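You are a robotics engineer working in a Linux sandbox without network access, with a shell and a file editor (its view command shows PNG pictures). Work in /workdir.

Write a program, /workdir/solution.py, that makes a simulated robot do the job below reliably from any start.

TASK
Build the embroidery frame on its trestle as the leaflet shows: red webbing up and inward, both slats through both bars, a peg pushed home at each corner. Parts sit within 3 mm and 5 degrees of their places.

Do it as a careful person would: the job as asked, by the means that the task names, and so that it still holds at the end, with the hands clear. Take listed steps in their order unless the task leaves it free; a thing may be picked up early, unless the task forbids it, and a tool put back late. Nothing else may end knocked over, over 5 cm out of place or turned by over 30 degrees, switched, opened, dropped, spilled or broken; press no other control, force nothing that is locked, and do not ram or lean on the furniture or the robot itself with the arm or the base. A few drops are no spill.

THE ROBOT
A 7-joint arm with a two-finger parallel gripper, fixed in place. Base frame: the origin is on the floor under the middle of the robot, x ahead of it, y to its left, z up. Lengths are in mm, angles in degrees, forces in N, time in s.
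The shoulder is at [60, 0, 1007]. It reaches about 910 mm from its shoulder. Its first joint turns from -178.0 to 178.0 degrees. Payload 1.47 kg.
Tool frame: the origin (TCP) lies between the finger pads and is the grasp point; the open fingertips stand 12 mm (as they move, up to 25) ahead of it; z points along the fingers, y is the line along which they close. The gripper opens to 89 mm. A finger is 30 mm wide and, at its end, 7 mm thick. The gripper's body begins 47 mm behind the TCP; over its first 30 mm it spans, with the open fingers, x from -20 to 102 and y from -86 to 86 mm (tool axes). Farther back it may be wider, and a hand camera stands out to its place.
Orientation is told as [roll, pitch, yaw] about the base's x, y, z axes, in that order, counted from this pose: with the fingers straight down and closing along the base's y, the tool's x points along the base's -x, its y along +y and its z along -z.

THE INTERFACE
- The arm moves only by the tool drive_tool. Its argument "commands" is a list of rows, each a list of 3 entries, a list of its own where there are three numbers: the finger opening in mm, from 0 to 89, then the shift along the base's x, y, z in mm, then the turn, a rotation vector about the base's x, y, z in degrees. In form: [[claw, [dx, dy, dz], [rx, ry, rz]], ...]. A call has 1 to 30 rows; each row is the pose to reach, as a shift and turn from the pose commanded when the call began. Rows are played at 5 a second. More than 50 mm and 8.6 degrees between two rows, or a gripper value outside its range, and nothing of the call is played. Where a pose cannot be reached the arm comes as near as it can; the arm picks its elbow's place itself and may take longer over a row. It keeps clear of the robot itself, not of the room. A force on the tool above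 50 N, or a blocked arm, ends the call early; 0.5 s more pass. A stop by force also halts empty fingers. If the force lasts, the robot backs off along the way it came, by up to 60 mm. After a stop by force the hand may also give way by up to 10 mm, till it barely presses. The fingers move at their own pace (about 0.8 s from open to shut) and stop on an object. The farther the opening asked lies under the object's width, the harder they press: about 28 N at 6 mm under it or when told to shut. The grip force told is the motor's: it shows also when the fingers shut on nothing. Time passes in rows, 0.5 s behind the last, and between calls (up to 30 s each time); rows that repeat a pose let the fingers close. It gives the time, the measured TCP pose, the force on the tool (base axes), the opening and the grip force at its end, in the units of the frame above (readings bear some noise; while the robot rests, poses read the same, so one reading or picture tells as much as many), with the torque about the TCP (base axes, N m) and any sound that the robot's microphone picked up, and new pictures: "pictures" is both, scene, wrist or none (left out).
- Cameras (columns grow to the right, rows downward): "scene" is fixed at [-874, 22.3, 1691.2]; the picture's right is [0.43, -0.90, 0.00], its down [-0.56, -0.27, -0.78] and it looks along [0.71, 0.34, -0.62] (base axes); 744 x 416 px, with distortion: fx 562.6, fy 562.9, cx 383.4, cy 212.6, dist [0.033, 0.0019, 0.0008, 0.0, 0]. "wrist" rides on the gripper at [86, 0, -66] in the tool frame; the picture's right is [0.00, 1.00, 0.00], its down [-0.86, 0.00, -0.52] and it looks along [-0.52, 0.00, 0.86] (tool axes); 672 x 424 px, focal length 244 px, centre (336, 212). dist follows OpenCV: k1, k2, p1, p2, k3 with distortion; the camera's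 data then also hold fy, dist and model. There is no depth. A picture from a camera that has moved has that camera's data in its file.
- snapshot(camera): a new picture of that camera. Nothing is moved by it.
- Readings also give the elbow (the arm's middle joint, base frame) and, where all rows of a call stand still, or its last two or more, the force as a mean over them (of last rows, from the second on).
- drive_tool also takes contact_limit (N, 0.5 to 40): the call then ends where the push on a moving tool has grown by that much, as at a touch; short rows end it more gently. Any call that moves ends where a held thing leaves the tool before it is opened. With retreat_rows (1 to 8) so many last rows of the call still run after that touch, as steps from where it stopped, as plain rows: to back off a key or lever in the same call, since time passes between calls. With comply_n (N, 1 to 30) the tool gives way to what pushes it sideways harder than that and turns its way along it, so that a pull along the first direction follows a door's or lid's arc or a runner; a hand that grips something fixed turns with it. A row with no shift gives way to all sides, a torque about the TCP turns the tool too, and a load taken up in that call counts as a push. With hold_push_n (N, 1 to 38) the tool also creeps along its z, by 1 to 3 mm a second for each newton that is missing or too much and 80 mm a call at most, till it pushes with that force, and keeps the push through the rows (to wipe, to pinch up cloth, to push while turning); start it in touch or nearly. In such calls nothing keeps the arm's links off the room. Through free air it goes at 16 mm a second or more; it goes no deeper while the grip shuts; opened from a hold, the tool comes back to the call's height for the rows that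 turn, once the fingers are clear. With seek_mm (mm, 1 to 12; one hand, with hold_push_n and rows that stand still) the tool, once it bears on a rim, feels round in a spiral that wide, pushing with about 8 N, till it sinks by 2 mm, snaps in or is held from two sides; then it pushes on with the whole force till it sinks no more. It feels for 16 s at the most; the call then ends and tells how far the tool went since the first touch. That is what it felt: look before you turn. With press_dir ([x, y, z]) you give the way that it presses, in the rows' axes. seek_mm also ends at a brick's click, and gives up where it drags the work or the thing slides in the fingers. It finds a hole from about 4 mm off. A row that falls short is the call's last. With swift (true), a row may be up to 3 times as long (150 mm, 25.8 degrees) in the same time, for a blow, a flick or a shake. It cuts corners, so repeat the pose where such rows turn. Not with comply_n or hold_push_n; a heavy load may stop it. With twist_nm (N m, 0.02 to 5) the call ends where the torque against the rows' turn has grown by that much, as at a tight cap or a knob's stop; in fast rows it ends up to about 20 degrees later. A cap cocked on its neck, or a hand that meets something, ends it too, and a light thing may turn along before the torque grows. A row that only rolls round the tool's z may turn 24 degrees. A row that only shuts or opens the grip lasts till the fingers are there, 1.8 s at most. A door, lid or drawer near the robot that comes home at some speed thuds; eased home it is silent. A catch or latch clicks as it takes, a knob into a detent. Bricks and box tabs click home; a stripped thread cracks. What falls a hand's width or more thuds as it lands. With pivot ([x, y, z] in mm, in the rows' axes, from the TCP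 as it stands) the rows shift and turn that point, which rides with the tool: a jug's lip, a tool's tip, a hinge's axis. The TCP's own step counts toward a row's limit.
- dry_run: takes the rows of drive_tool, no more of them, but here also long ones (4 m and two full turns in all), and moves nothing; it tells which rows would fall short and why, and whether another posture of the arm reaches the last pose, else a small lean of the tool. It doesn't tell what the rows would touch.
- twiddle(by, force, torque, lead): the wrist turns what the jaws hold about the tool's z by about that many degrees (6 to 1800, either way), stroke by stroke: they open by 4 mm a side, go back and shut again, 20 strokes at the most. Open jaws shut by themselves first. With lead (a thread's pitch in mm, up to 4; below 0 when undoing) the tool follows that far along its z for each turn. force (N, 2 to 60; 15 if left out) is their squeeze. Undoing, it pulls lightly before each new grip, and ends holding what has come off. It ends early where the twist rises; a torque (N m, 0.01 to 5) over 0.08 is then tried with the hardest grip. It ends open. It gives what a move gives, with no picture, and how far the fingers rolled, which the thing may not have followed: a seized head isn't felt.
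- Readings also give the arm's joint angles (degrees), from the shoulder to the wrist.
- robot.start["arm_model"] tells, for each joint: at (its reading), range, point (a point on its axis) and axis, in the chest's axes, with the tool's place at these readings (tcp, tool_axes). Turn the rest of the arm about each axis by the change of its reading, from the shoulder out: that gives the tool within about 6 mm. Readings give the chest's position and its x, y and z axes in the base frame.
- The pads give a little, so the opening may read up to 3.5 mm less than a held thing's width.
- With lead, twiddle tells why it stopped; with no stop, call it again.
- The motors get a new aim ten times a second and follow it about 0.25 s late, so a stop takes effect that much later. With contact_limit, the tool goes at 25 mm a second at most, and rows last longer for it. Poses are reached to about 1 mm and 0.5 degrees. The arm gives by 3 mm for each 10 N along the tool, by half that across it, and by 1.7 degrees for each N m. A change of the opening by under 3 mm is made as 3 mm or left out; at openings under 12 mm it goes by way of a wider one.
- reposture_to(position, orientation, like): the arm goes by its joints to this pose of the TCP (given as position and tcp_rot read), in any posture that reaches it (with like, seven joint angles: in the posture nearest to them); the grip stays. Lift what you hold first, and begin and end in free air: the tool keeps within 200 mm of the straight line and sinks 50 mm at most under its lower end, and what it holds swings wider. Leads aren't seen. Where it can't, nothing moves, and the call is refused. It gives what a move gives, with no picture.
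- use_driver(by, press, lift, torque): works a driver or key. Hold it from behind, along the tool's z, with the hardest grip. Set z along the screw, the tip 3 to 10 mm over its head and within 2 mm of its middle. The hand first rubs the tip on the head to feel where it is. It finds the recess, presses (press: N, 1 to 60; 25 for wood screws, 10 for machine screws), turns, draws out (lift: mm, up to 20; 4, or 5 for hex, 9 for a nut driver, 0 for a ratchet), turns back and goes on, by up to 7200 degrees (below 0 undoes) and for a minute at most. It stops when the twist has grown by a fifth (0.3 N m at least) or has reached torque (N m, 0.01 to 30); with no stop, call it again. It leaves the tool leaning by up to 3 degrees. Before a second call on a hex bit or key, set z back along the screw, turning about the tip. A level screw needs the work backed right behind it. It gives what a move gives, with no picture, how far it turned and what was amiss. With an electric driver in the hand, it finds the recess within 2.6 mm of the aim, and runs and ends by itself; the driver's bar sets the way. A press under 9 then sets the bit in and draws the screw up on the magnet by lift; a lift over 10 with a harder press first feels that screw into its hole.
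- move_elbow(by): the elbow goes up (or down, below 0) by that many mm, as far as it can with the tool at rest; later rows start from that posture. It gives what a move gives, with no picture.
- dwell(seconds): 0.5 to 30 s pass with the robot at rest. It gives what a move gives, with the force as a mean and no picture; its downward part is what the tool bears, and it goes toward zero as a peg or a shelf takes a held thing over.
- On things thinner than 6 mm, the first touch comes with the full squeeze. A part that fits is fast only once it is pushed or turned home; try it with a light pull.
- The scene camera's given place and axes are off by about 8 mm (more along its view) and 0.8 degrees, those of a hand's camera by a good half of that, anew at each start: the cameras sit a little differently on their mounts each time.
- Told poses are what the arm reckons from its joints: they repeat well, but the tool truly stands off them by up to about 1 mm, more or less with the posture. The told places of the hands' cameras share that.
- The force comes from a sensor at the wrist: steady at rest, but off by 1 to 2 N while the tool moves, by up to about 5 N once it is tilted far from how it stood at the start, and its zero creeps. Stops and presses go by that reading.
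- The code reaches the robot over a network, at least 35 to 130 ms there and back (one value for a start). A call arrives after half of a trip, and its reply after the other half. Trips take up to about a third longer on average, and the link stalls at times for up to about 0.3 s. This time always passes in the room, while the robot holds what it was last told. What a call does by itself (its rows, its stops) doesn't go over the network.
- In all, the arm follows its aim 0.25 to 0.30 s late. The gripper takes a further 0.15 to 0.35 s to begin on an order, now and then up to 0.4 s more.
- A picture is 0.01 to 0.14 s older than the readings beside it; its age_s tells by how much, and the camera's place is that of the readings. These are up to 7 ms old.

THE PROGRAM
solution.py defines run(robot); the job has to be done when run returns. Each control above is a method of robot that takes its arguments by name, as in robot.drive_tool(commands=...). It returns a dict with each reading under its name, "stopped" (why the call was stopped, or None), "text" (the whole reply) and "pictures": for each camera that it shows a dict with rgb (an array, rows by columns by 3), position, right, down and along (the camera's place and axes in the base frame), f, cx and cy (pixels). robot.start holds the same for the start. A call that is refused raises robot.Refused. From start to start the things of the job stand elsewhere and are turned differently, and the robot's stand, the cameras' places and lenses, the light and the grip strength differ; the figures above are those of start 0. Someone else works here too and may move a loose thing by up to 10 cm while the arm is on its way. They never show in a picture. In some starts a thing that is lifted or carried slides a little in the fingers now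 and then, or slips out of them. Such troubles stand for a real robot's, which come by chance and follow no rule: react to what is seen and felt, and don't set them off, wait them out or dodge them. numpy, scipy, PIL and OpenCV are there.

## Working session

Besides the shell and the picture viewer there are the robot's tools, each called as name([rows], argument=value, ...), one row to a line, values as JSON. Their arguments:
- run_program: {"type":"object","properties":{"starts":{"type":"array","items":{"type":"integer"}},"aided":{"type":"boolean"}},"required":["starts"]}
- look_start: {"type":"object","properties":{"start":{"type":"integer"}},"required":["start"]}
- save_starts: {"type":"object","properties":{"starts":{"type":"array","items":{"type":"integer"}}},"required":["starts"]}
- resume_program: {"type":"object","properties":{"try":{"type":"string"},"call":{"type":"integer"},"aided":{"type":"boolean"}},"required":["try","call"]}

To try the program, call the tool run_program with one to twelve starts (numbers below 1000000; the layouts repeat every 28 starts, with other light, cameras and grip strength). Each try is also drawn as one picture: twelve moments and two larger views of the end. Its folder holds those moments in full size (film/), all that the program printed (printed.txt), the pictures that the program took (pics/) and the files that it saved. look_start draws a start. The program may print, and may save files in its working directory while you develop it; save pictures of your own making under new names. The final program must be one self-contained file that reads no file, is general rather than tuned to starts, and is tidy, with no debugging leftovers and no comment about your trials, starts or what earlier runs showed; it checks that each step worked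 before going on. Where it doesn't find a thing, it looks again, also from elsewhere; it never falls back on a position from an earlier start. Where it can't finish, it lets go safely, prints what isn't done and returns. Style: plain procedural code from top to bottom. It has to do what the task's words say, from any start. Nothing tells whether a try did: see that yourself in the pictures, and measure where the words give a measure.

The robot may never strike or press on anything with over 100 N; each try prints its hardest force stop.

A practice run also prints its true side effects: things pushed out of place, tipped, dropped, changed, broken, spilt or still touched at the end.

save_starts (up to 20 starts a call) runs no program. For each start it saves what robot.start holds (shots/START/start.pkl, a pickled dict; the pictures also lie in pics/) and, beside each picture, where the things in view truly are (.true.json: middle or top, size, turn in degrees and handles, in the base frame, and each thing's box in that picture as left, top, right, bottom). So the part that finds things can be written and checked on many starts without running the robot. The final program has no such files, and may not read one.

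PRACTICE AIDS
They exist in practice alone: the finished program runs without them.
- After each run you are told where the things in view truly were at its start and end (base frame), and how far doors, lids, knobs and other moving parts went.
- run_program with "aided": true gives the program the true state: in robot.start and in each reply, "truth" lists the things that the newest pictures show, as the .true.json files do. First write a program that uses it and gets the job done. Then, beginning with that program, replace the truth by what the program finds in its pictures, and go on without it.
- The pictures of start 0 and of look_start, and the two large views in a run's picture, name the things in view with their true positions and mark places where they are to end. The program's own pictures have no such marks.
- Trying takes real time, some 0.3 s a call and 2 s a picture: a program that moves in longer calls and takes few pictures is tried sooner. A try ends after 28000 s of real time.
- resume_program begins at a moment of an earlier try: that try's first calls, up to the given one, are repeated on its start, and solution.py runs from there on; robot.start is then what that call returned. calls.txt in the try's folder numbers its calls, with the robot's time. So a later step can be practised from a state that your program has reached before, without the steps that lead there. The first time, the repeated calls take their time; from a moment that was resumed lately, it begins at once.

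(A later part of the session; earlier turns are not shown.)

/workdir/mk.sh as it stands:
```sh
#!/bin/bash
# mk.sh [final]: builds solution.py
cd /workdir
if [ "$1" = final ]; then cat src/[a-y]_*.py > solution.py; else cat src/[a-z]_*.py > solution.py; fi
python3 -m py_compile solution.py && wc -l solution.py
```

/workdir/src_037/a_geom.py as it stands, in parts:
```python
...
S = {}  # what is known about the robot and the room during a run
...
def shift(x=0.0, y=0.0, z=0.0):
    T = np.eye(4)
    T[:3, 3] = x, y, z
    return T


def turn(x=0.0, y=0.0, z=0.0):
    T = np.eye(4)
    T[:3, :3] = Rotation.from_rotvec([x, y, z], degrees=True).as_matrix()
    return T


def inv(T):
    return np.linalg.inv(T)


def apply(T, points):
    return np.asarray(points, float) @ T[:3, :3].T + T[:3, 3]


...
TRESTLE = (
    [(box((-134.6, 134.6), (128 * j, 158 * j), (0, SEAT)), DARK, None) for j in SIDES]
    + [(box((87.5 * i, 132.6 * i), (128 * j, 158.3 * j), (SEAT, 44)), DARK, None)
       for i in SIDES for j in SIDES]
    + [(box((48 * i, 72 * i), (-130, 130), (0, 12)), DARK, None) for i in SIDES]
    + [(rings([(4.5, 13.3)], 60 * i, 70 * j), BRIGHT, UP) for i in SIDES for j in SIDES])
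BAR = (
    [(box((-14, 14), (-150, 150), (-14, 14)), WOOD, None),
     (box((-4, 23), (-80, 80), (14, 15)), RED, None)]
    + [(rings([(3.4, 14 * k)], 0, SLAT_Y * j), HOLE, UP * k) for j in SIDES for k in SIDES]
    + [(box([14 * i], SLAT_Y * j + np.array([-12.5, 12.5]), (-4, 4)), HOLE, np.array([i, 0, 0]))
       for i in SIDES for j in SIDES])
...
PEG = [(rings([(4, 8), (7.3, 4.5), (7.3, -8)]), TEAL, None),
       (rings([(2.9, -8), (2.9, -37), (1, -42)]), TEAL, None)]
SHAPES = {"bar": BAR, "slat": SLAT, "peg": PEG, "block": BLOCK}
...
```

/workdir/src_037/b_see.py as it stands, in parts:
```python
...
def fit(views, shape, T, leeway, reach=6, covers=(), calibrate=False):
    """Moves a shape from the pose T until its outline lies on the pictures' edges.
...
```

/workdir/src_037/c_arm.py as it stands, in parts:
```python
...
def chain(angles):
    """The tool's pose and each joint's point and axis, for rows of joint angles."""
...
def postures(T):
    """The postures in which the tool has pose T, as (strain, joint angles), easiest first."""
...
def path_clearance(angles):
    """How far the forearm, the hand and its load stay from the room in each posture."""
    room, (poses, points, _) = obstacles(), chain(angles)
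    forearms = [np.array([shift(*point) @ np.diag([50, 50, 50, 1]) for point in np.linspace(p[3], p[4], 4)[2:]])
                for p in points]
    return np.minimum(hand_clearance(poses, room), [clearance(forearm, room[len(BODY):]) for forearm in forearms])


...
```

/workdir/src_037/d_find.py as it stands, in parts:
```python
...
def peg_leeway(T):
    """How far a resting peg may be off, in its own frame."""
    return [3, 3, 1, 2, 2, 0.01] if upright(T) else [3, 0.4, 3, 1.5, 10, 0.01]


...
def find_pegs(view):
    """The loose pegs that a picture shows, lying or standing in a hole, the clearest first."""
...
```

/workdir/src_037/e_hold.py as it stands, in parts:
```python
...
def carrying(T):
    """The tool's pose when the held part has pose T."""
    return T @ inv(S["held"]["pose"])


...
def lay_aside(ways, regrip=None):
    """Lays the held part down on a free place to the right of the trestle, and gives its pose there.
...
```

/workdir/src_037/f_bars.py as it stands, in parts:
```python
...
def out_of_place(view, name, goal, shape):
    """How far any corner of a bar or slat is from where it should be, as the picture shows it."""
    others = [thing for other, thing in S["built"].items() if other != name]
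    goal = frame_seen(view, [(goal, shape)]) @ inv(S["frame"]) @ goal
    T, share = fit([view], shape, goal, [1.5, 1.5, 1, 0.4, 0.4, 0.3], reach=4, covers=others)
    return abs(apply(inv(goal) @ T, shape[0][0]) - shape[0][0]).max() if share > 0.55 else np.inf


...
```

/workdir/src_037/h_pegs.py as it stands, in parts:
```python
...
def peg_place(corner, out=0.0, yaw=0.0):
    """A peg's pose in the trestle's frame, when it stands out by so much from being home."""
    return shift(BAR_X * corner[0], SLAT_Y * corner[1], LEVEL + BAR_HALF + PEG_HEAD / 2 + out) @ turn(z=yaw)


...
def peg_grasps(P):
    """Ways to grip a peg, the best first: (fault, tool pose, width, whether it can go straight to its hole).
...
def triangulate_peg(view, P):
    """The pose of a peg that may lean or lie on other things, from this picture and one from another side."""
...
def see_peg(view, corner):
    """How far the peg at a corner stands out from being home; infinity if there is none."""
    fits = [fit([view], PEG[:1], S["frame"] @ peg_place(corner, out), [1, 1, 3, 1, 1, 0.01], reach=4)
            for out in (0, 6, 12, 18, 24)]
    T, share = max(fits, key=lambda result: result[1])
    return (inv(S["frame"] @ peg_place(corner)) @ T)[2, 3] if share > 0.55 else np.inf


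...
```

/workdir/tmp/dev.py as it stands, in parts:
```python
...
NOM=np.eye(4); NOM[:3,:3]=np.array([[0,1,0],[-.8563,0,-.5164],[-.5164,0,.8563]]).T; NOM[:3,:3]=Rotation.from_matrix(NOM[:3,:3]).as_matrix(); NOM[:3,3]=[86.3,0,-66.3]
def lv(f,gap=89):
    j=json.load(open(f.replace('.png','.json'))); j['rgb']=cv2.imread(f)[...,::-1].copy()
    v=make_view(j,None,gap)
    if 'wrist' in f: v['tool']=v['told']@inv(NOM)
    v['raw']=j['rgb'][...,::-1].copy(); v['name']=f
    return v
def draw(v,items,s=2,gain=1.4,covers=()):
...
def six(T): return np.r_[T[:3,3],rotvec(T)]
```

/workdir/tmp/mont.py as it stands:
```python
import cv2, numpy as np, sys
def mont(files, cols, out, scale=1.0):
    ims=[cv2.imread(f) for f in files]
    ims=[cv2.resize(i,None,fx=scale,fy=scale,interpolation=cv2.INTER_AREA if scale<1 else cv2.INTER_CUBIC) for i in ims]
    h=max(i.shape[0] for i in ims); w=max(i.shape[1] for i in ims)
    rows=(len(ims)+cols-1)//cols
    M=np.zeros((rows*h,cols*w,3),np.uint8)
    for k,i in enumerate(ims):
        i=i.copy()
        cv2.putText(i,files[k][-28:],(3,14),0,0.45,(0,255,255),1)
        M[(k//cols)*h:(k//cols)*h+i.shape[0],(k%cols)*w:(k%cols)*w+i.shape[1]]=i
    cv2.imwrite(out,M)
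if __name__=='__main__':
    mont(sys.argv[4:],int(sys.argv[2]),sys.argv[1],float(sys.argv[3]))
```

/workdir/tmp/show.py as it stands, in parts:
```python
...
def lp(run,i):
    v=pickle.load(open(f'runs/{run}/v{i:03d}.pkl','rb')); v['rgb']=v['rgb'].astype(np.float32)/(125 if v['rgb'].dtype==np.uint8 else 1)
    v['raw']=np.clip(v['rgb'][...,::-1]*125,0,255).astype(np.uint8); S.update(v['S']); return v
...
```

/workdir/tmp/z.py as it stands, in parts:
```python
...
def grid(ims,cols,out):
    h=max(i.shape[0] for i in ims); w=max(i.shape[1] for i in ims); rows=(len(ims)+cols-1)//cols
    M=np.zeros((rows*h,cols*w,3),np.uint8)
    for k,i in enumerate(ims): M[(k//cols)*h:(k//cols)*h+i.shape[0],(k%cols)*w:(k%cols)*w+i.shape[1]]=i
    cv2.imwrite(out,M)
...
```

View /workdir/tmp/a.png

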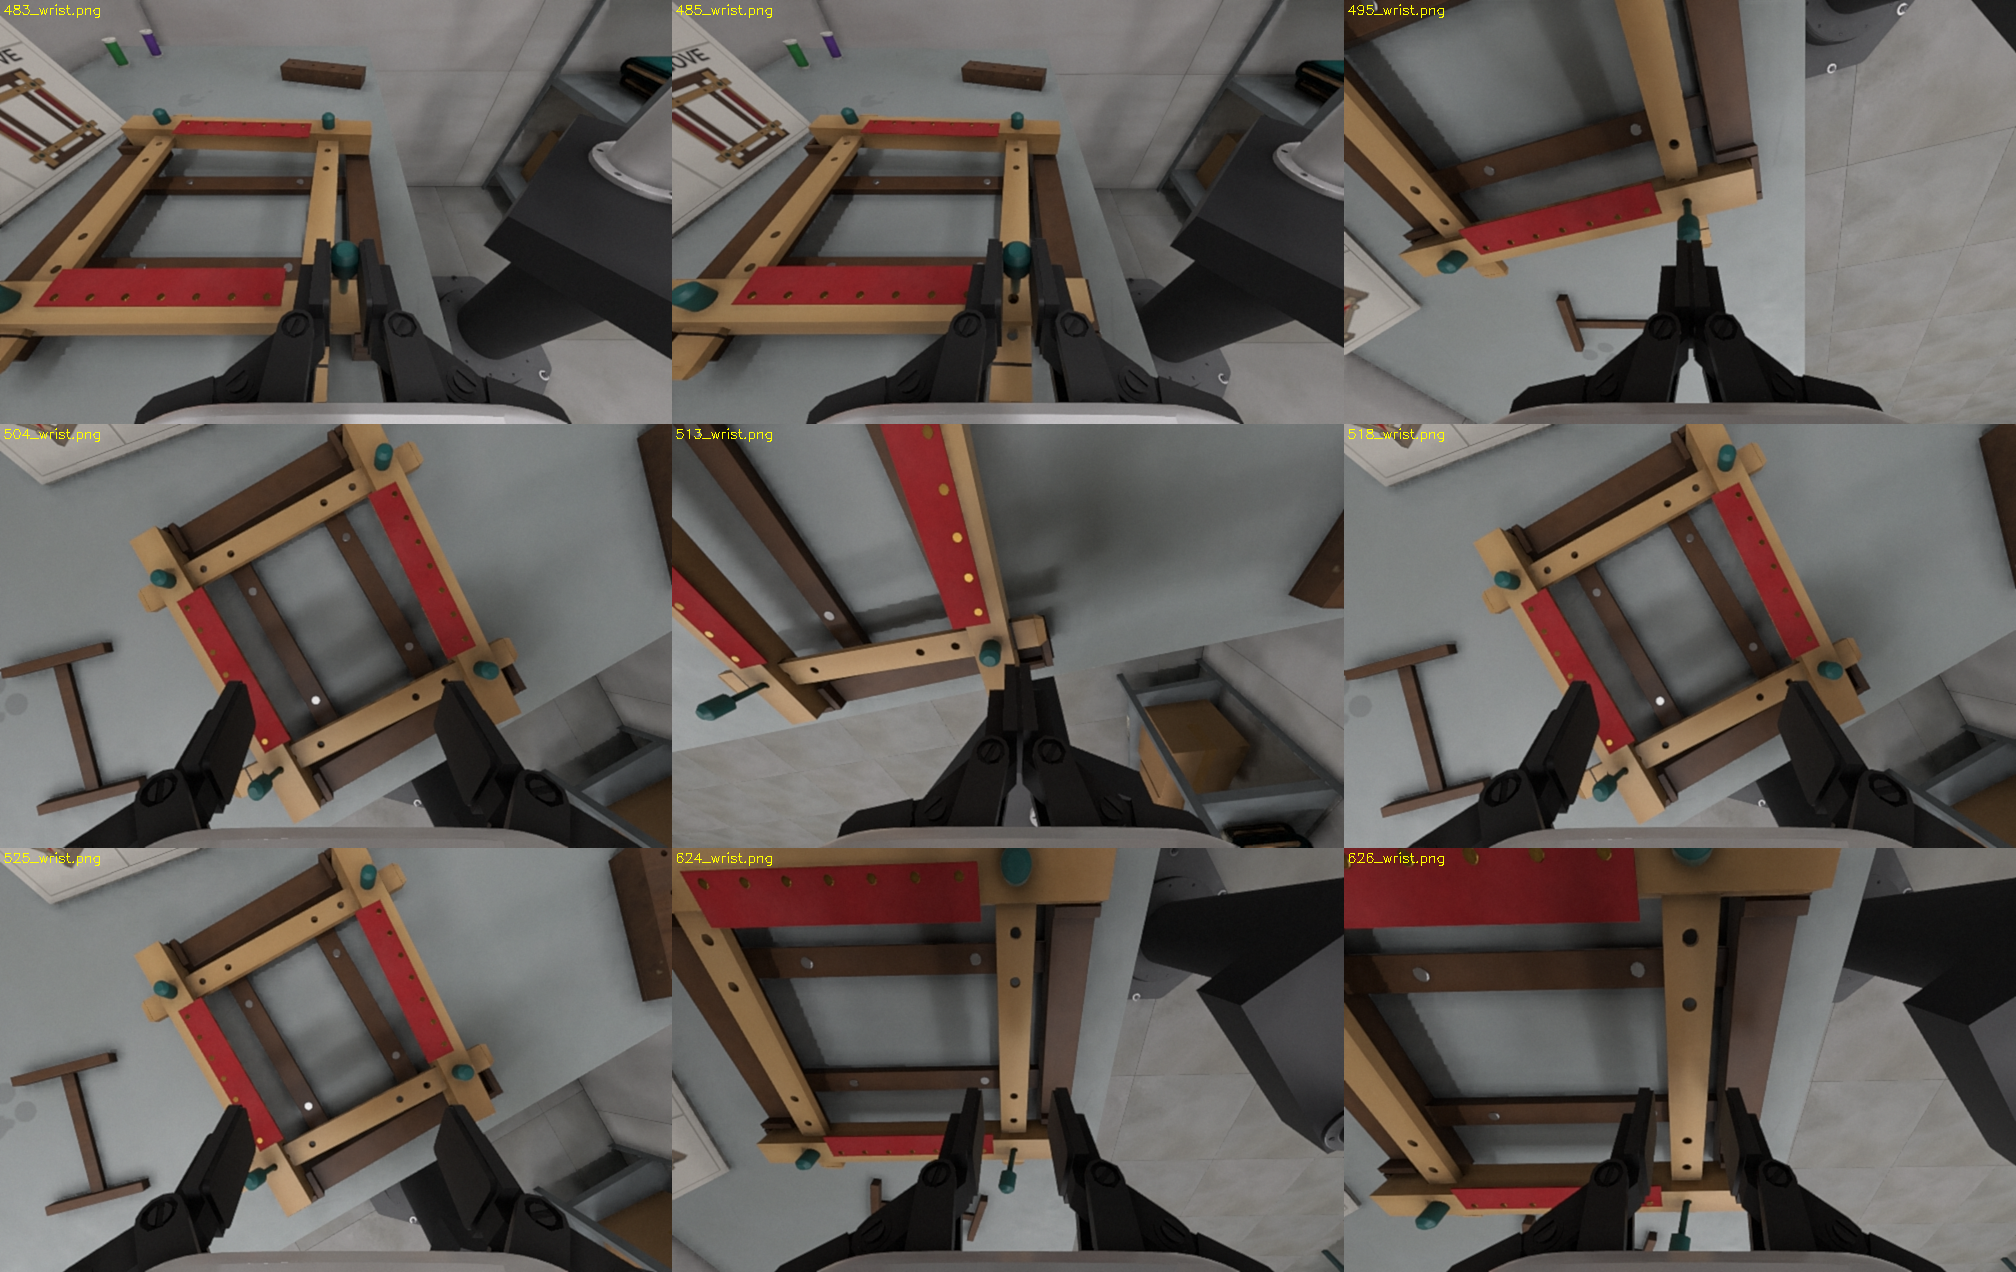

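```bash
cd /workdir && ./mk.sh
```

```text
1820 solution.py
```

run_program(starts=[1013], aided=true)

```text
start 1013: the program ran to its end; ended at 685 s after 361 calls; force stops 0; side effects: none; picture: runs/038_start1013/film.png
truly, at the start (base frame, mm): frame bar middle [554.0, 356.0, 755.0], turned -61.0 degrees; frame slat middle [167.0, 729.0, 755.0], turned 29.0 degrees; frame bar middle [584.0, 245.0, 755.0], turned -45.0 degrees; frame slat middle [198.0, 673.0, 755.0], turned 29.0 degrees; corner peg middle [572.0, 165.0, 747.0], turned -42.0 degrees; corner peg middle [586.0, 88.0, 770.0], turned -61.0 degrees; corner peg middle [668.0, 238.0, 747.0], turned 126.0 degrees; corner peg middle [777.0, 391.0, 747.0], turned -62.0 degrees; corner peg block middle [606.0, 99.0, 755.0], turned -61.0 degrees
truly, at the end (base frame, mm): frame bar middle [305.0, 525.0, 789.0], turned -45.0 degrees; frame slat middle [450.0, 521.0, 787.0], turned -45.0 degrees; frame bar middle [454.0, 376.0, 789.0], turned 135.0 degrees; frame slat middle [309.0, 379.0, 787.0], turned -45.0 degrees; corner peg middle [372.0, 599.0, 793.0], turned 93.0 degrees; corner peg middle [528.0, 443.0, 793.0], turned -135.0 degrees; corner peg middle [387.0, 302.0, 793.0], turned -60.0 degrees; corner peg middle [231.0, 457.0, 793.0], turned 30.0 degrees; slat rest middle [183.0, 701.0, 746.0], turned -61.0 degrees; leaflet middle [642.0, 693.0, 873.0], turned -55.0 degrees
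Trying again: the bar has slipped out of the fingers
The frame is built.
calls 362 looks 90 cpu 67 ['55']
```

```bash
cd /workdir && grep "see_peg\|out_of_place\|CHECK\|mount" runs/038_start1013/log.txt | cut -c1-170 | tail -28; cat > tmp/q1.py <<'E'
exec(open('/workdir/tmp/show.py').read().split("if __name__")[0])
n=max(int(f[1:4]) for f in os.listdir('runs/038_start1013') if f[0]=='v')
v=lp('038_start1013',n); NOM[:]=inv(v['tool'])@v['told']
S['built']={k:(T,SHAPES[k.split()[-1]]) for k,(T,_) in S['built'].items()}
del S['built']['near left peg']
for i,g in ((495,0),(499,0),(504,89),(506,89),(508,89),(513,0),(518,89),(520,89),(522,89)):
    w=lv('runs/037_start1013/pics/%d_wrist.png'%i,g)
    r=[(c,round(see_peg(w,c),1)) for c in ((-1,-1),(1,-1))]
    sh=[round(max(fit([w],PEG[:1],S['frame']@peg_place(c,o),[1,1,3,1,1,.01],reach=4)[1] for o in (0,6,12,18,24)),2) for c in ((-1,-1),(1,-1))]
    print(i,r,sh,[(k,round(out_of_place(w,k,*S['built'][k]),1)) for k in ('right bar','near slat')] if g else '')
E
python3 tmp/q1.py
```

```text
   14   fit trestle [1, 2, 3] share 0.96 [-1.28 -4.24 -1.47  0.   -0.   -0.15] moved [-1.28 -4.24 -1.47  0.   -0.   -0.15] mount [-2.8   0.03 -0.48 -0.29 -0.13  0.2 ]
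   20   fit trestle [1, 2, 3, 4] share 0.98 [-1.37 -1.26  4.9   0.    0.01  0.18] moved [-1.37 -1.26  4.9   0.    0.01  0.18] mount [-3.81  1.39 -4.92 -0.26 -0.16  0.  ]
   24   fit trestle [1, 2, 3, 4, 5] share 0.97 [ 0.04 -0.03  0.11  0.    0.01 -0.02] moved [ 0.04 -0.03  0.11  0.    0.01 -0.02] mount [-4.09  1.4  -4.92 -0.25 -0.13  0.0
   31   fit trestle [1, 2, 3, 4, 5, 6] share 0.97 [ 0.01  0.06 -1.1  -0.01  0.01 -0.04] moved [ 0.01  0.06  0.   -0.01  0.01 -0.04] mount [-4.04  0.55 -4.03 -0.33 -0.14  
   65 CHECK doubted []
  108   out_of_place left bar 0.6531272564108974
  192   out_of_place right bar 0.5362289968341827
  391   see_peg (1, 1) -1.0
  398   see_peg (1, 1) -1.2
  451   see_peg (-1, 1) -0.6
  459   see_peg (-1, 1) -1.2
  562   see_peg (1, -1) -0.7
  569   see_peg (1, -1) -1.0
  672   see_peg (-1, -1) -0.4
  679   see_peg (-1, -1) -0.3
  685   see_peg (-1, -1) -0.7
  685   see_peg (1, -1) -0.5
  685   see_peg (-1, 1) 1.0
  685   see_peg (1, 1) 0.8
  685   out_of_place left bar 0.6371516272956868
  685   out_of_place right bar 0.5346784638622637
  685   out_of_place near slat 0.4754577963514883
  685   out_of_place far slat 1.0555610844835783
  685 CHECK doubted []
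495 [((-1, -1), np.float64(26.5)), ((1, -1), inf)] [np.float64(1.0), 0.0] 
499 [((-1, -1), inf), ((1, -1), inf)] [np.float64(0.35), 0.0] 
504 [((-1, -1), inf), ((1, -1), inf)] [np.float64(0.4), np.float64(0.07)] [('right bar', inf), ('near slat', inf)]
506 [((-1, -1), inf), ((1, -1), inf)] [np.float64(0.14), np.float64(0.1)] [('right bar', inf), ('near slat', inf)]
508 [((-1, -1), inf), ((1, -1), inf)] [0.0, 0.0] [('right bar', inf), ('near slat', inf)]
513 [((-1, -1), inf), ((1, -1), inf)] [np.float64(0.45), np.float64(0.27)] 
518 [((-1, -1), inf), ((1, -1), inf)] [np.float64(0.33), np.float64(0.14)] [('right bar', inf), ('near slat', inf)]
520 [((-1, -1), inf), ((1, -1), inf)] [np.float64(0.14), np.float64(0.13)] [('right bar', inf), ('near slat', inf)]
522 [((-1, -1), inf), ((1, -1), inf)] [0.0, 0.0] [('right bar', inf), ('near slat', inf)]
```

```bash
cd /workdir && cat > tmp/q2.py <<'E'
exec(open('/workdir/tmp/show.py').read().split("if __name__")[0])
n=max(int(f[1:4]) for f in os.listdir('runs/038_start1013') if f[0]=='v')
v=lp('038_start1013',n); NOM[:]=inv(v['tool'])@v['told']
S['built']={k:(T,SHAPES[k.split()[-1]]) for k,(T,_) in S['built'].items()}
m0=S['mount'].copy(); ims=[]
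for i,g in ((366,89),(420,89),(439,89),(495,0),(499,0),(504,89),(518,89),(601,89),(626,34)):
    w=lv('runs/037_start1013/pics/%d_wrist.png'%i,g); S['mount']=m0.copy()
    T,sh=fit([w],TRESTLE,S['frame'],[20,20,20,3,3,3],reach=16,covers=list(S['built'].values()))
    print(i,'%.2f'%sh,six(inv(S['frame'])@T))
    if i in (439,495,499,504): ims.append(draw(w,[S['built'][k] for k in S['built'] if 'peg' not in k]+[(S['frame'],TRESTLE)],s=1.5))
grid(ims,2,'tmp/a.png')
E
python3 tmp/q2.py; cat runs/037_start1013/pics/504_wrist.json; cat runs/037_start1013/pics/439_wrist.json;  sed -n 492,505p runs/037_start1013/calls.txt
```

```text
366 0.99 [-0.03  0.09 -0.1  -0.11  0.02  0.06]
420 0.99 [-0.27 -0.04 -0.39 -0.02  0.02  0.05]
439 0.99 [ 0.04 -0.1  -0.28 -0.04  0.01  0.05]
495 0.91 [ 0.12 -0.06  0.82 -0.01 -0.18 -0.01]
499 0.89 [ 0.31 -0.    0.85 -0.06 -0.19  0.02]
504 0.97 [-0.32 -0.11 -0.29 -0.03  0.03  0.07]
518 0.97 [ 0.13 -0.11 -0.07  0.01  0.    0.07]
601 0.99 [ 0.08  0.07 -0.23 -0.01  0.01  0.05]
626 0.87 [ 0.33 -0.03  0.38 -0.08  0.04  0.05]
{"position": [367.2, 435.3, 1020.2], "right": [0.2589, -0.9659, -0.0017], "down": [-0.9659, -0.2589, 0.0032], "along": [-0.0035, 0.0008, -1.0], "f": 243.5, "cx": 336.0, "cy": 212.0, "age_s": 0.04}{"position": [366.9, 435.9, 1020.3], "right": [0.2566, -0.9665, 0.0039], "down": [-0.9665, -0.2566, 0.0011], "along": [-0.0001, -0.0041, -1.0], "f": 243.5, "cx": 336.0, "cy": 212.0, "age_s": 0.043}492 935.9 s drive_tool
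493 937.7 s drive_tool
494 941.5 s reposture_to
495 942.4 s drive_tool
496 945.3 s drive_tool
497 946.1 s drive_tool
498 949.0 s drive_tool
499 950.3 s drive_tool
500 951.1 s drive_tool
501 952.0 s drive_tool
502 953.1 s drive_tool
503 954.4 s drive_tool
504 955.2 s drive_tool
505 956.2 s drive_tool
```

View /workdir/tmp/a.png

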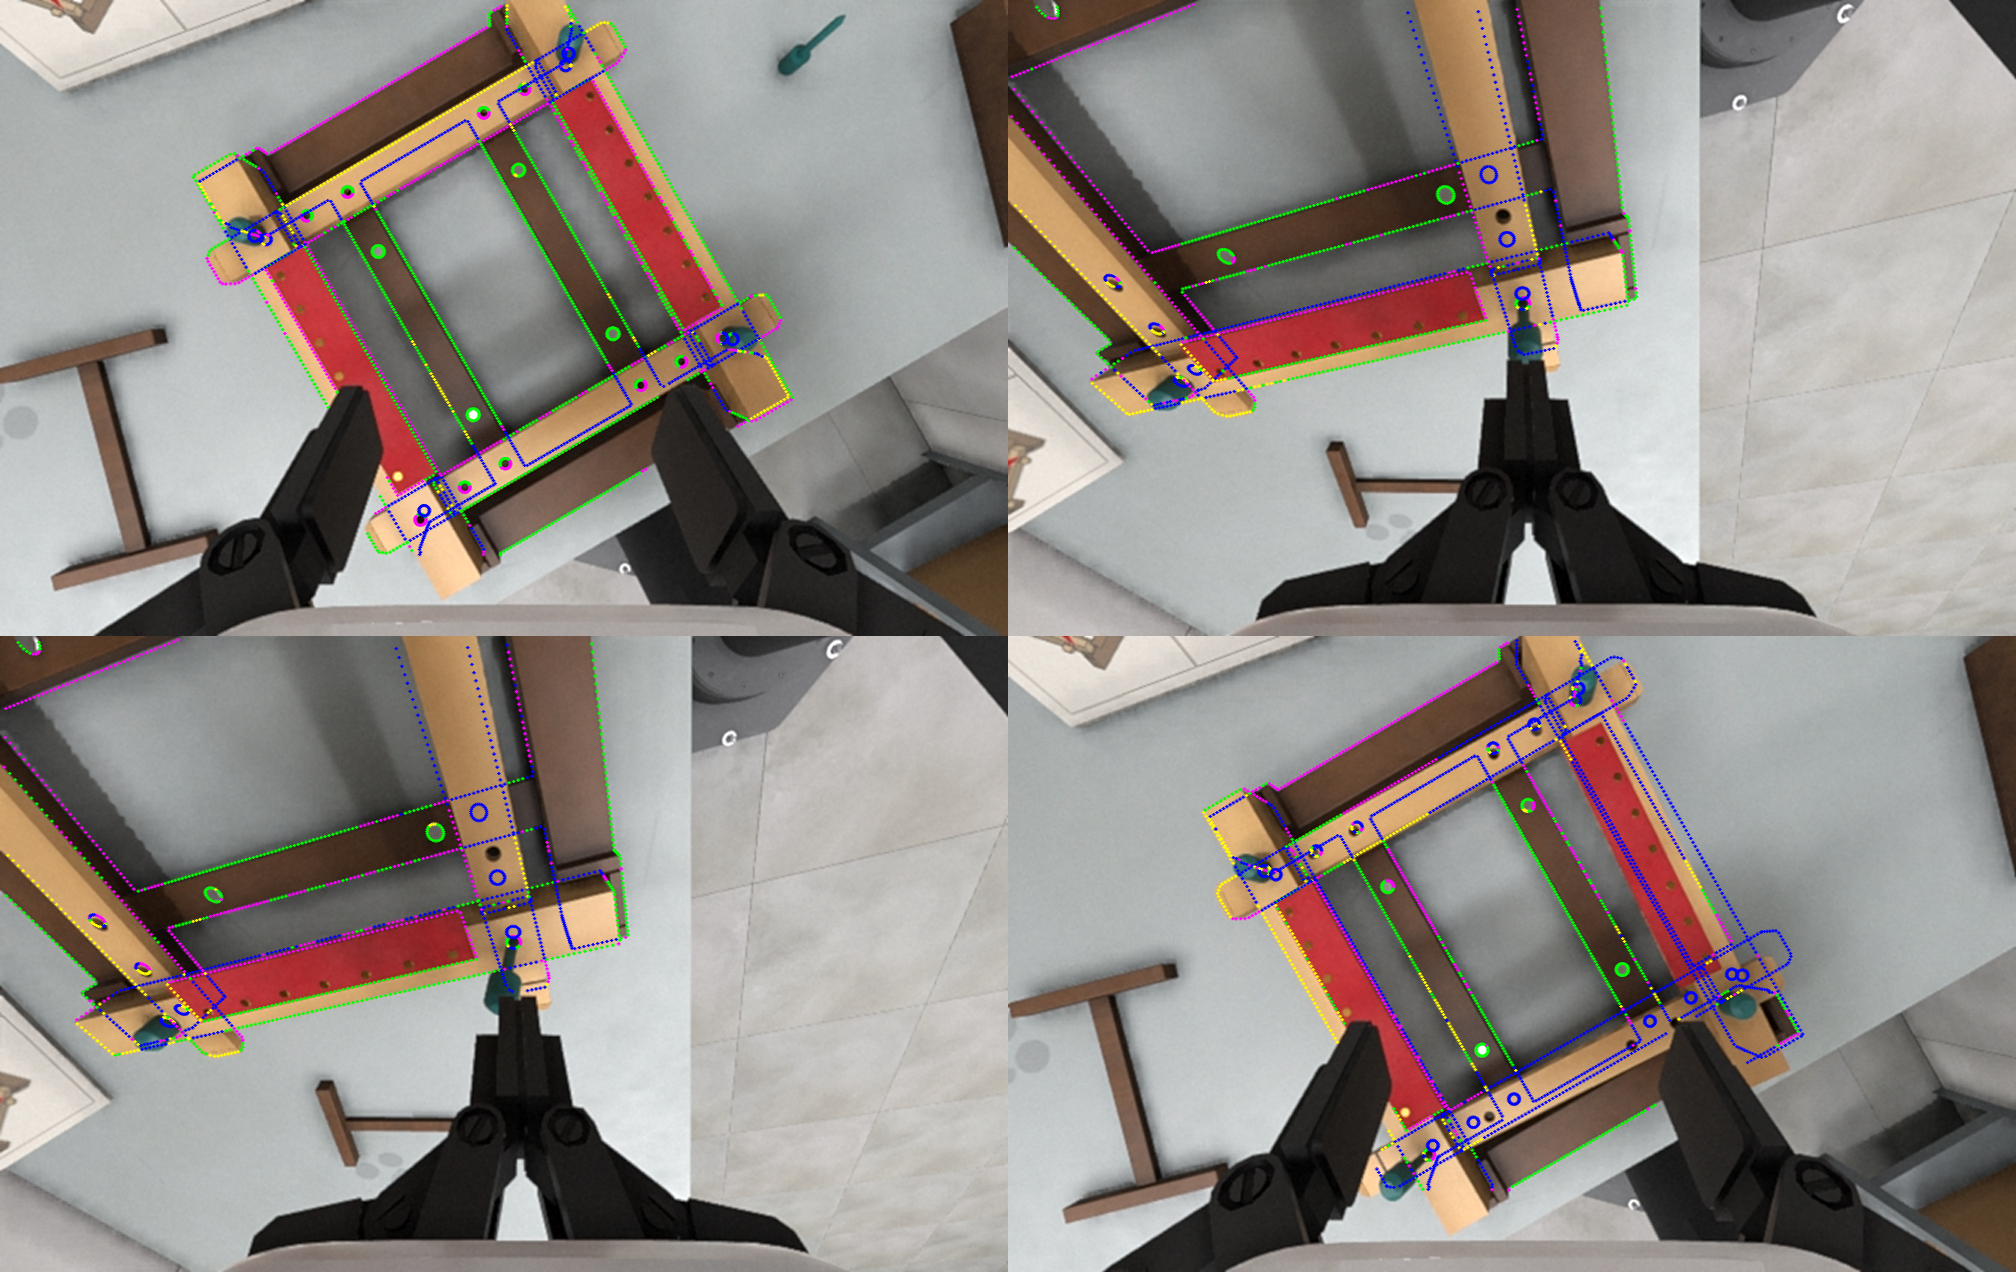

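```bash
cd /workdir && sed -n 445,484p runs/037_start1013/calls.txt | tr '\n' ';' | sed 's/drive_tool/d/g; s/reposture_to/R/g'; cd runs/037_start1013/pics && python3 /workdir/tmp/mont.py /workdir/tmp/a.png 3 1 445_wrist.png 447_wrist.png 450_wrist.png 452_wrist.png 466_wrist.png 468_wrist.png 471_wrist.png 473_wrist.png 483_wrist.png
```

```text
445 863.7 s d;446 864.6 s d;447 865.9 s d;448 866.8 s d;449 868.6 s d;450 870.5 s R;451 871.4 s d;452 873.2 s R;453 874.1 s d;454 876.0 s R;455 876.8 s d;456 879.1 s d;457 881.3 s R;458 882.1 s d;459 883.0 s d;460 884.3 s d;461 885.1 s d;462 887.0 s d;463 889.4 s R;464 890.2 s d;465 892.3 s R;466 893.1 s d;467 895.7 s R;468 897.3 s d;469 898.4 s d;470 899.9 s R;471 900.7 s d;472 902.5 s d;473 906.3 s R;474 907.2 s d;475 910.1 s d;476 910.9 s d;477 913.8 s d;478 915.3 s d;479 917.3 s d;480 918.3 s d;481 919.6 s d;482 920.8 s d;483 922.5 s d;484 926.5 s R;
```

View /workdir/tmp/a.png

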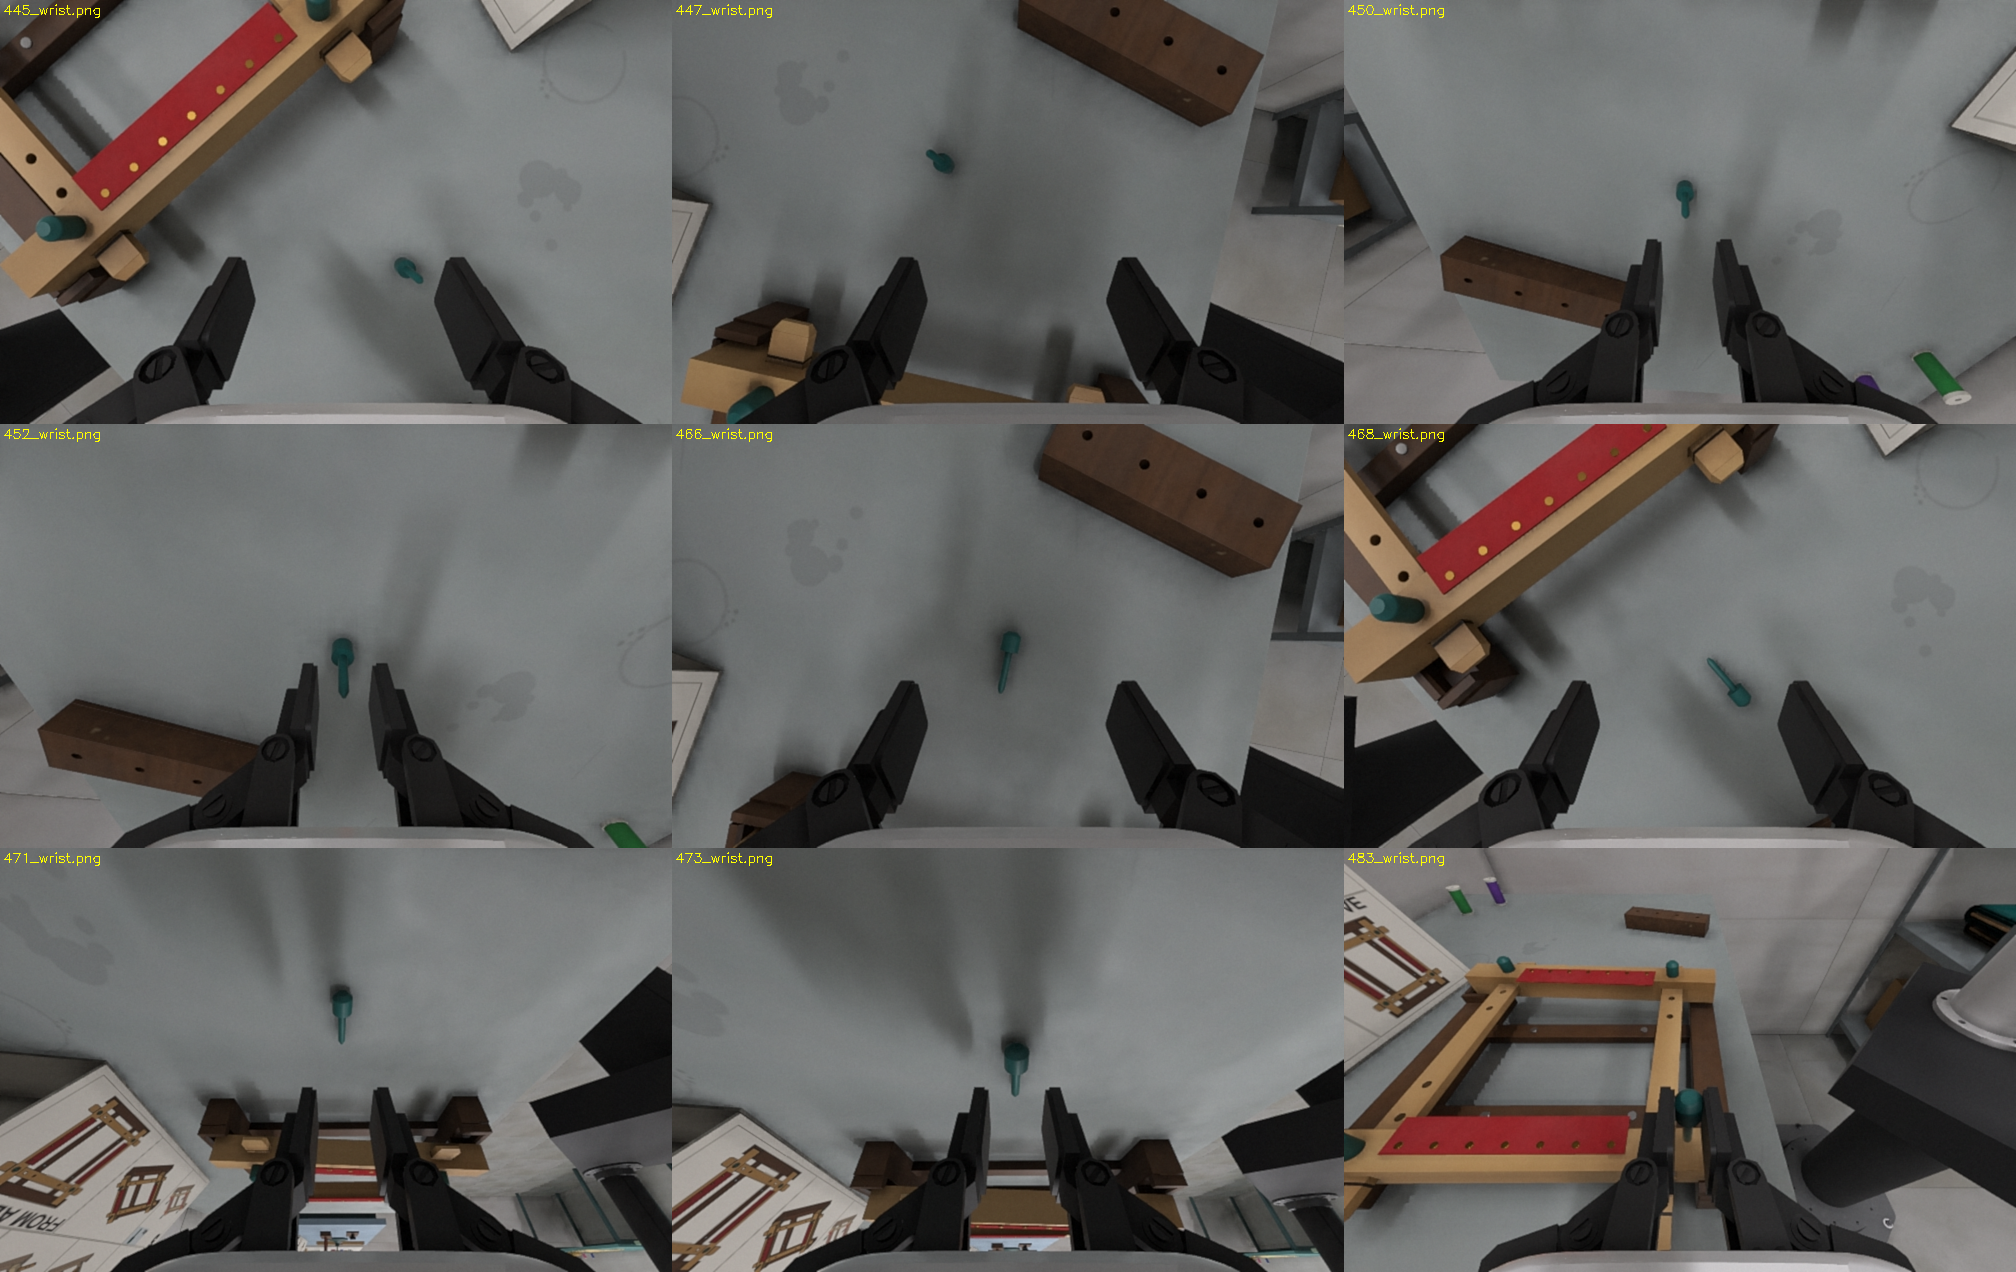

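```bash
cd /workdir && python3 - <<'E'
import os
r='runs/037_start1013'
L=[l.split() for l in open(r+'/calls.txt')]
P=sorted(int(f[:3]) for f in os.listdir(r+'/pics') if f.endswith('wrist.png'))
print(len(L),L[-1],P[-3:])
t=0
for l in L:
    n=int(l[0]); 
    if 440<=n<=505: print(n,'%.1f'%(float(l[1])-t),l[3][0].upper() if l[3][0]=='r' else 'd', '*' if n in P else '', l[4:] or '',end='; ')
    t=float(l[1])
E
ls runs/037_start1013/film; awk '{print $1}' runs/037_start1013/calls.txt | uniq -d | head
```

```text
626 ['626', '1135.0', 's', 'drive_tool'] [676, 679, 682]
440 2.1 R  ; 441 0.8 d  ; 442 0.9 d * ; 443 0.9 d  ; 444 4.6 d  ; 445 0.9 d * ; 446 0.9 d  ; 447 1.3 d * ; 448 0.9 d  ; 449 1.8 d  ; 450 1.9 R * ; 451 0.9 d  ; 452 1.8 R * ; 453 0.9 d  ; 454 1.9 R  ; 455 0.8 d  ; 456 2.3 d  ; 457 2.2 R  ; 458 0.8 d  ; 459 0.9 d  ; 460 1.3 d  ; 461 0.8 d  ; 462 1.9 d  ; 463 2.4 R  ; 464 0.8 d  ; 465 2.1 R  ; 466 0.8 d * ; 467 2.6 R  ; 468 1.6 d * ; 469 1.1 d  ; 470 1.5 R  ; 471 0.8 d * ; 472 1.8 d  ; 473 3.8 R * ; 474 0.9 d  ; 475 2.9 d  ; 476 0.8 d  ; 477 2.9 d  ; 478 1.5 d  ; 479 2.0 d  ; 480 1.0 d  ; 481 1.3 d  ; 482 1.2 d  ; 483 1.7 d * ; 484 4.0 R  ; 485 0.8 d * ; 486 1.7 R  ; 487 0.8 d  ; 488 1.8 R  ; 489 0.9 d  ; 490 1.0 d  ; 491 1.5 R  ; 492 0.9 d  ; 493 1.8 d  ; 494 3.8 R  ; 495 0.9 d * ; 496 2.9 d  ; 497 0.8 d  ; 498 2.9 d  ; 499 1.3 d * ; 500 0.8 d  ; 501 0.9 d  ; 502 1.1 d  ; 503 1.3 d  ; 504 0.8 d * ; 505 1.0 d  ; 00_0s.png
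01_35s.png
02_69s.png
03_123s.png
04_176s.png
05_247s.png
06_350s.png
07_505s.png
08_661s.png
09_837s.png
10_981s.png
11_1135s.png
```

```bash
cd /workdir && python3 - <<'E'
r='runs/037_start1013'
L=[l.split() for l in open(r+'/calls.txt')]
t=0
for l in L:
    n=int(l[0]); 
    if 388<=n<=432: print(n+53,'%.1f'%(float(l[1])-t),l[3][0].upper() if l[3][0]=='r' else 'd',end='; ')
    t=float(l[1])
E
cat > tmp/q3.py <<'E'
exec(open('/workdir/tmp/show.py').read().split("if __name__")[0])
n=max(int(f[1:4]) for f in os.listdir('runs/038_start1013') if f[0]=='v')
v=lp('038_start1013',n); NOM[:]=inv(v['tool'])@v['told']
S['built']={k:(T,SHAPES[k.split()[-1]]) for k,(T,_) in S['built'].items()}
del S['built']['near left peg']; S['loose']['peg']=[]
F=inv(S['frame'])
for i,g in ((445,89),(447,89),(450,27),(452,27),(466,89),(468,89),(471,27),(473,27)):
    w=lv('runs/037_start1013/pics/%d_wrist.png'%i,g); T=F@w['tool']
    print(i,'tool',T[:3,3].round(0),'z',T[:3,2].round(2),'x',T[:3,0].round(2))
    if i in (445,447,466,468):
        B,sh=fit([w],BAR,S['built']['right bar'][0],[20,5,20,5,5,5],reach=16); print('    bar',six(F@B).round(1),'%.2f'%sh)
E
python3 tmp/q3.py
```

```text
441 0.9 d; 442 1.3 d; 443 3.6 R; 444 0.9 d; 445 1.0 d; 446 2.2 R; 447 0.8 d; 448 5.3 R; 449 0.9 d; 450 2.7 d; 451 5.3 R; 452 0.8 d; 453 2.9 d; 454 0.9 d; 455 3.1 d; 456 1.5 d; 457 1.2 d; 458 1.3 d; 459 21.8 R; 460 2.9 d; 461 2.1 d; 462 1.2 d; 463 1.3 d; 464 1.5 d; 465 1.6 d; 466 4.5 R; 467 0.8 d; 468 5.2 R; 469 0.8 d; 470 1.8 d; 471 4.0 R; 472 0.8 d; 473 3.0 d; 474 0.8 d; 475 3.1 d; 476 1.7 d; 477 1.2 d; 478 1.3 d; 479 2.0 R; 480 1.5 R; 481 1.4 R; 482 1.0 d; 483 0.9 d; 484 0.9 d; 485 0.8 d; 445 tool [241.   4. 105.] z [-0.39  0.34 -0.86] x [-0.64  0.57  0.51]
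    bar [109.1   0.2  48.3  -3.1  -0.1 179.9] 0.49
447 tool [216. -34. 105.] z [ 0.5   0.11 -0.86] x [0.84 0.19 0.52]
    bar [105.8   0.4  48.8  -2.    0.4 178.6] 0.52
450 tool [278.  39. 122.] z [ 0. -0. -1.] x [-0.99 -0.13 -0.  ]
452 tool [277.  38.  72.] z [-0.01 -0.   -1.  ] x [-0.99 -0.13  0.01]
466 tool [241.  -8.  96.] z [ 0.51  0.1  -0.86] x [0.84 0.17 0.52]
    bar [110.   0.  48.  -0.  -0. 180.] 0.00
468 tool [235. -25. 105.] z [-0.39  0.34 -0.86] x [-0.64  0.57  0.52]
    bar [121.4   7.2  55.7  12.7  -1.6 174. ] 0.29
471 tool [275.   1. 114.] z [-0.31  0.   -0.95] x [ 0.95 -0.01 -0.31]
473 tool [275.   1.  63.] z [-0.31  0.   -0.95] x [ 0.95 -0.01 -0.31]
```

```bash
cd /workdir && cat > tmp/q4.py <<'E'
exec(open('/workdir/tmp/show.py').read().split("if __name__")[0])
n=max(int(f[1:4]) for f in os.listdir('runs/038_start1013') if f[0]=='v')
v=lp('038_start1013',n); NOM[:]=inv(v['tool'])@v['told']
S['built']={k:(T,SHAPES[k.split()[-1]]) for k,(T,_) in S['built'].items()}
del S['built']['near left peg']; S['loose']['peg']=[]
F=inv(S['frame'])
print('arm points',S['arm']['point'].round(0).tolist(), S['arm']['at'])
views=[lv('runs/037_start1013/pics/%d_wrist.png'%i,g) for i,g in ((445,89),(447,89),(450,27),(452,27))]
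P=find_pegs(views[0])[0]
look_at=lambda P,e: views[1]
P=triangulate_peg(views[0],P); print('tri',six(F@P),'axis',(F@P)[:3,2])
for w in views[2:]:
    P,sh=fit([w],PEG,P,peg_leeway(P),reach=10 if w is views[2] else 6); print(six(F@P),(F@P)[:3,2],sh)
P4,sh=fit(views,PEG,P,[4,4,4,8,8,.01],reach=6); print('4 views',six(F@P4),(F@P4)[:3,2],sh)
T=shift(z=-33)@views[3]['tool']; S['tool']=T; S['gap']=14.6
S['held']={'kind':'peg','shape':PEG,'pose':inv(T)@P,'width':14.6,'from':P}
T=shift(z=S['frame'][2,3]+115-T[2,3])@T; S['tool']=T
print([(round(s,1),q.round(0)) for s,q in postures(T)][:3])
def set_down(G):
    print('goal',six(F@G)); C=carrying(G); print('tool',(F@C)[:3,3],(F@C)[:3,2],(F@C)[:3,0])
    for H in (C,shift(z=70)@C):
      for s,q in postures(H)[:3]:
        _,pts,_=chain(q[None]); print(round(s,1),q.round(0),apply(F,pts[0,3:]).round(0).tolist(),path_clearance(q[None]))
lay_aside([(0, turn(x=90), 0)], lambda P: peg_grasps(P)[0][1])
E
python3 tmp/q4.py
```

```text
arm points [[60.0, 0.0, 1007.0], [60.0, 0.0, 1007.0], [19.0, -216.0, 1200.0], [67.0, -207.0, 1221.0], [382.0, -58.0, 1265.0], [382.0, -58.0, 1265.0], [445.0, -15.0, 1168.0]] [  79.38  -48.68  -59.12  123.59  -40.29   87.41 -146.36]
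tri [276.86  38.21  19.09  39.02 -34.23 -77.46] axis [-0.73 -0.1   0.67]
[275.12  37.92  20.5   38.93 -34.06 -77.46] [-0.73 -0.1   0.67] 0.8316498316498315
[274.67  37.87  20.74  37.5  -35.71 -78.35] [-0.74 -0.06  0.68] 0.6978021978021978
4 views [276.51  38.07  17.44  40.36 -35.06 -77.02] [-0.75 -0.1   0.65] 0.5768431983385255
[(np.float64(0.0), array([  27.,   34.,   -0.,   89.,    0.,   58., -115.])), (np.float64(0.1), array([  44.,   36.,  -22.,   89.,   15.,   59., -124.])), (np.float64(0.2), array([   9.,   36.,   24.,   89.,  -16.,   59., -106.]))]
goal [280.     0.     7.3   69.28 -69.28 -69.28]
tool [269.45  -0.19  21.93] [ 0.67  0.02 -0.74] [-0.74 -0.03 -0.67]
0.2 [ 44.  37.  -6. 107. -58.  47. -52.] [[101.0, -325.0, 468.0], [140.0, -64.0, 236.0], [140.0, -64.0, 236.0], [169.0, -3.0, 133.0]] [-12.04]
0.3 [ 26.  39.  16. 106. -70.  56. -48.] [[151.0, -329.0, 464.0], [144.0, -60.0, 240.0], [144.0, -60.0, 240.0], [169.0, -3.0, 133.0]] [-12.04]
0.3 [ 66.  42. -31. 109. -38.  37. -63.] [[34.0, -321.0, 456.0], [132.0, -72.0, 229.0], [132.0, -72.0, 229.0], [169.0, -3.0, 133.0]] [-12.04]
0.1 [ 44.  29.  -5. 108. -54.  52. -59.] [[100.0, -357.0, 499.0], [135.0, -69.0, 301.0], [135.0, -69.0, 301.0], [169.0, -3.0, 203.0]] [22.19]
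0.3 [ 23.  30.  20. 107. -65.  60. -54.] [[147.0, -361.0, 495.0], [139.0, -66.0, 305.0], [139.0, -66.0, 305.0], [169.0, -3.0, 203.0]] [22.19]
0.3 [ 67.  32. -32. 110. -39.  43. -68.] [[44.0, -353.0, 491.0], [128.0, -74.0, 295.0], [128.0, -74.0, 295.0], [169.0, -3.0, 203.0]] [22.19]
```

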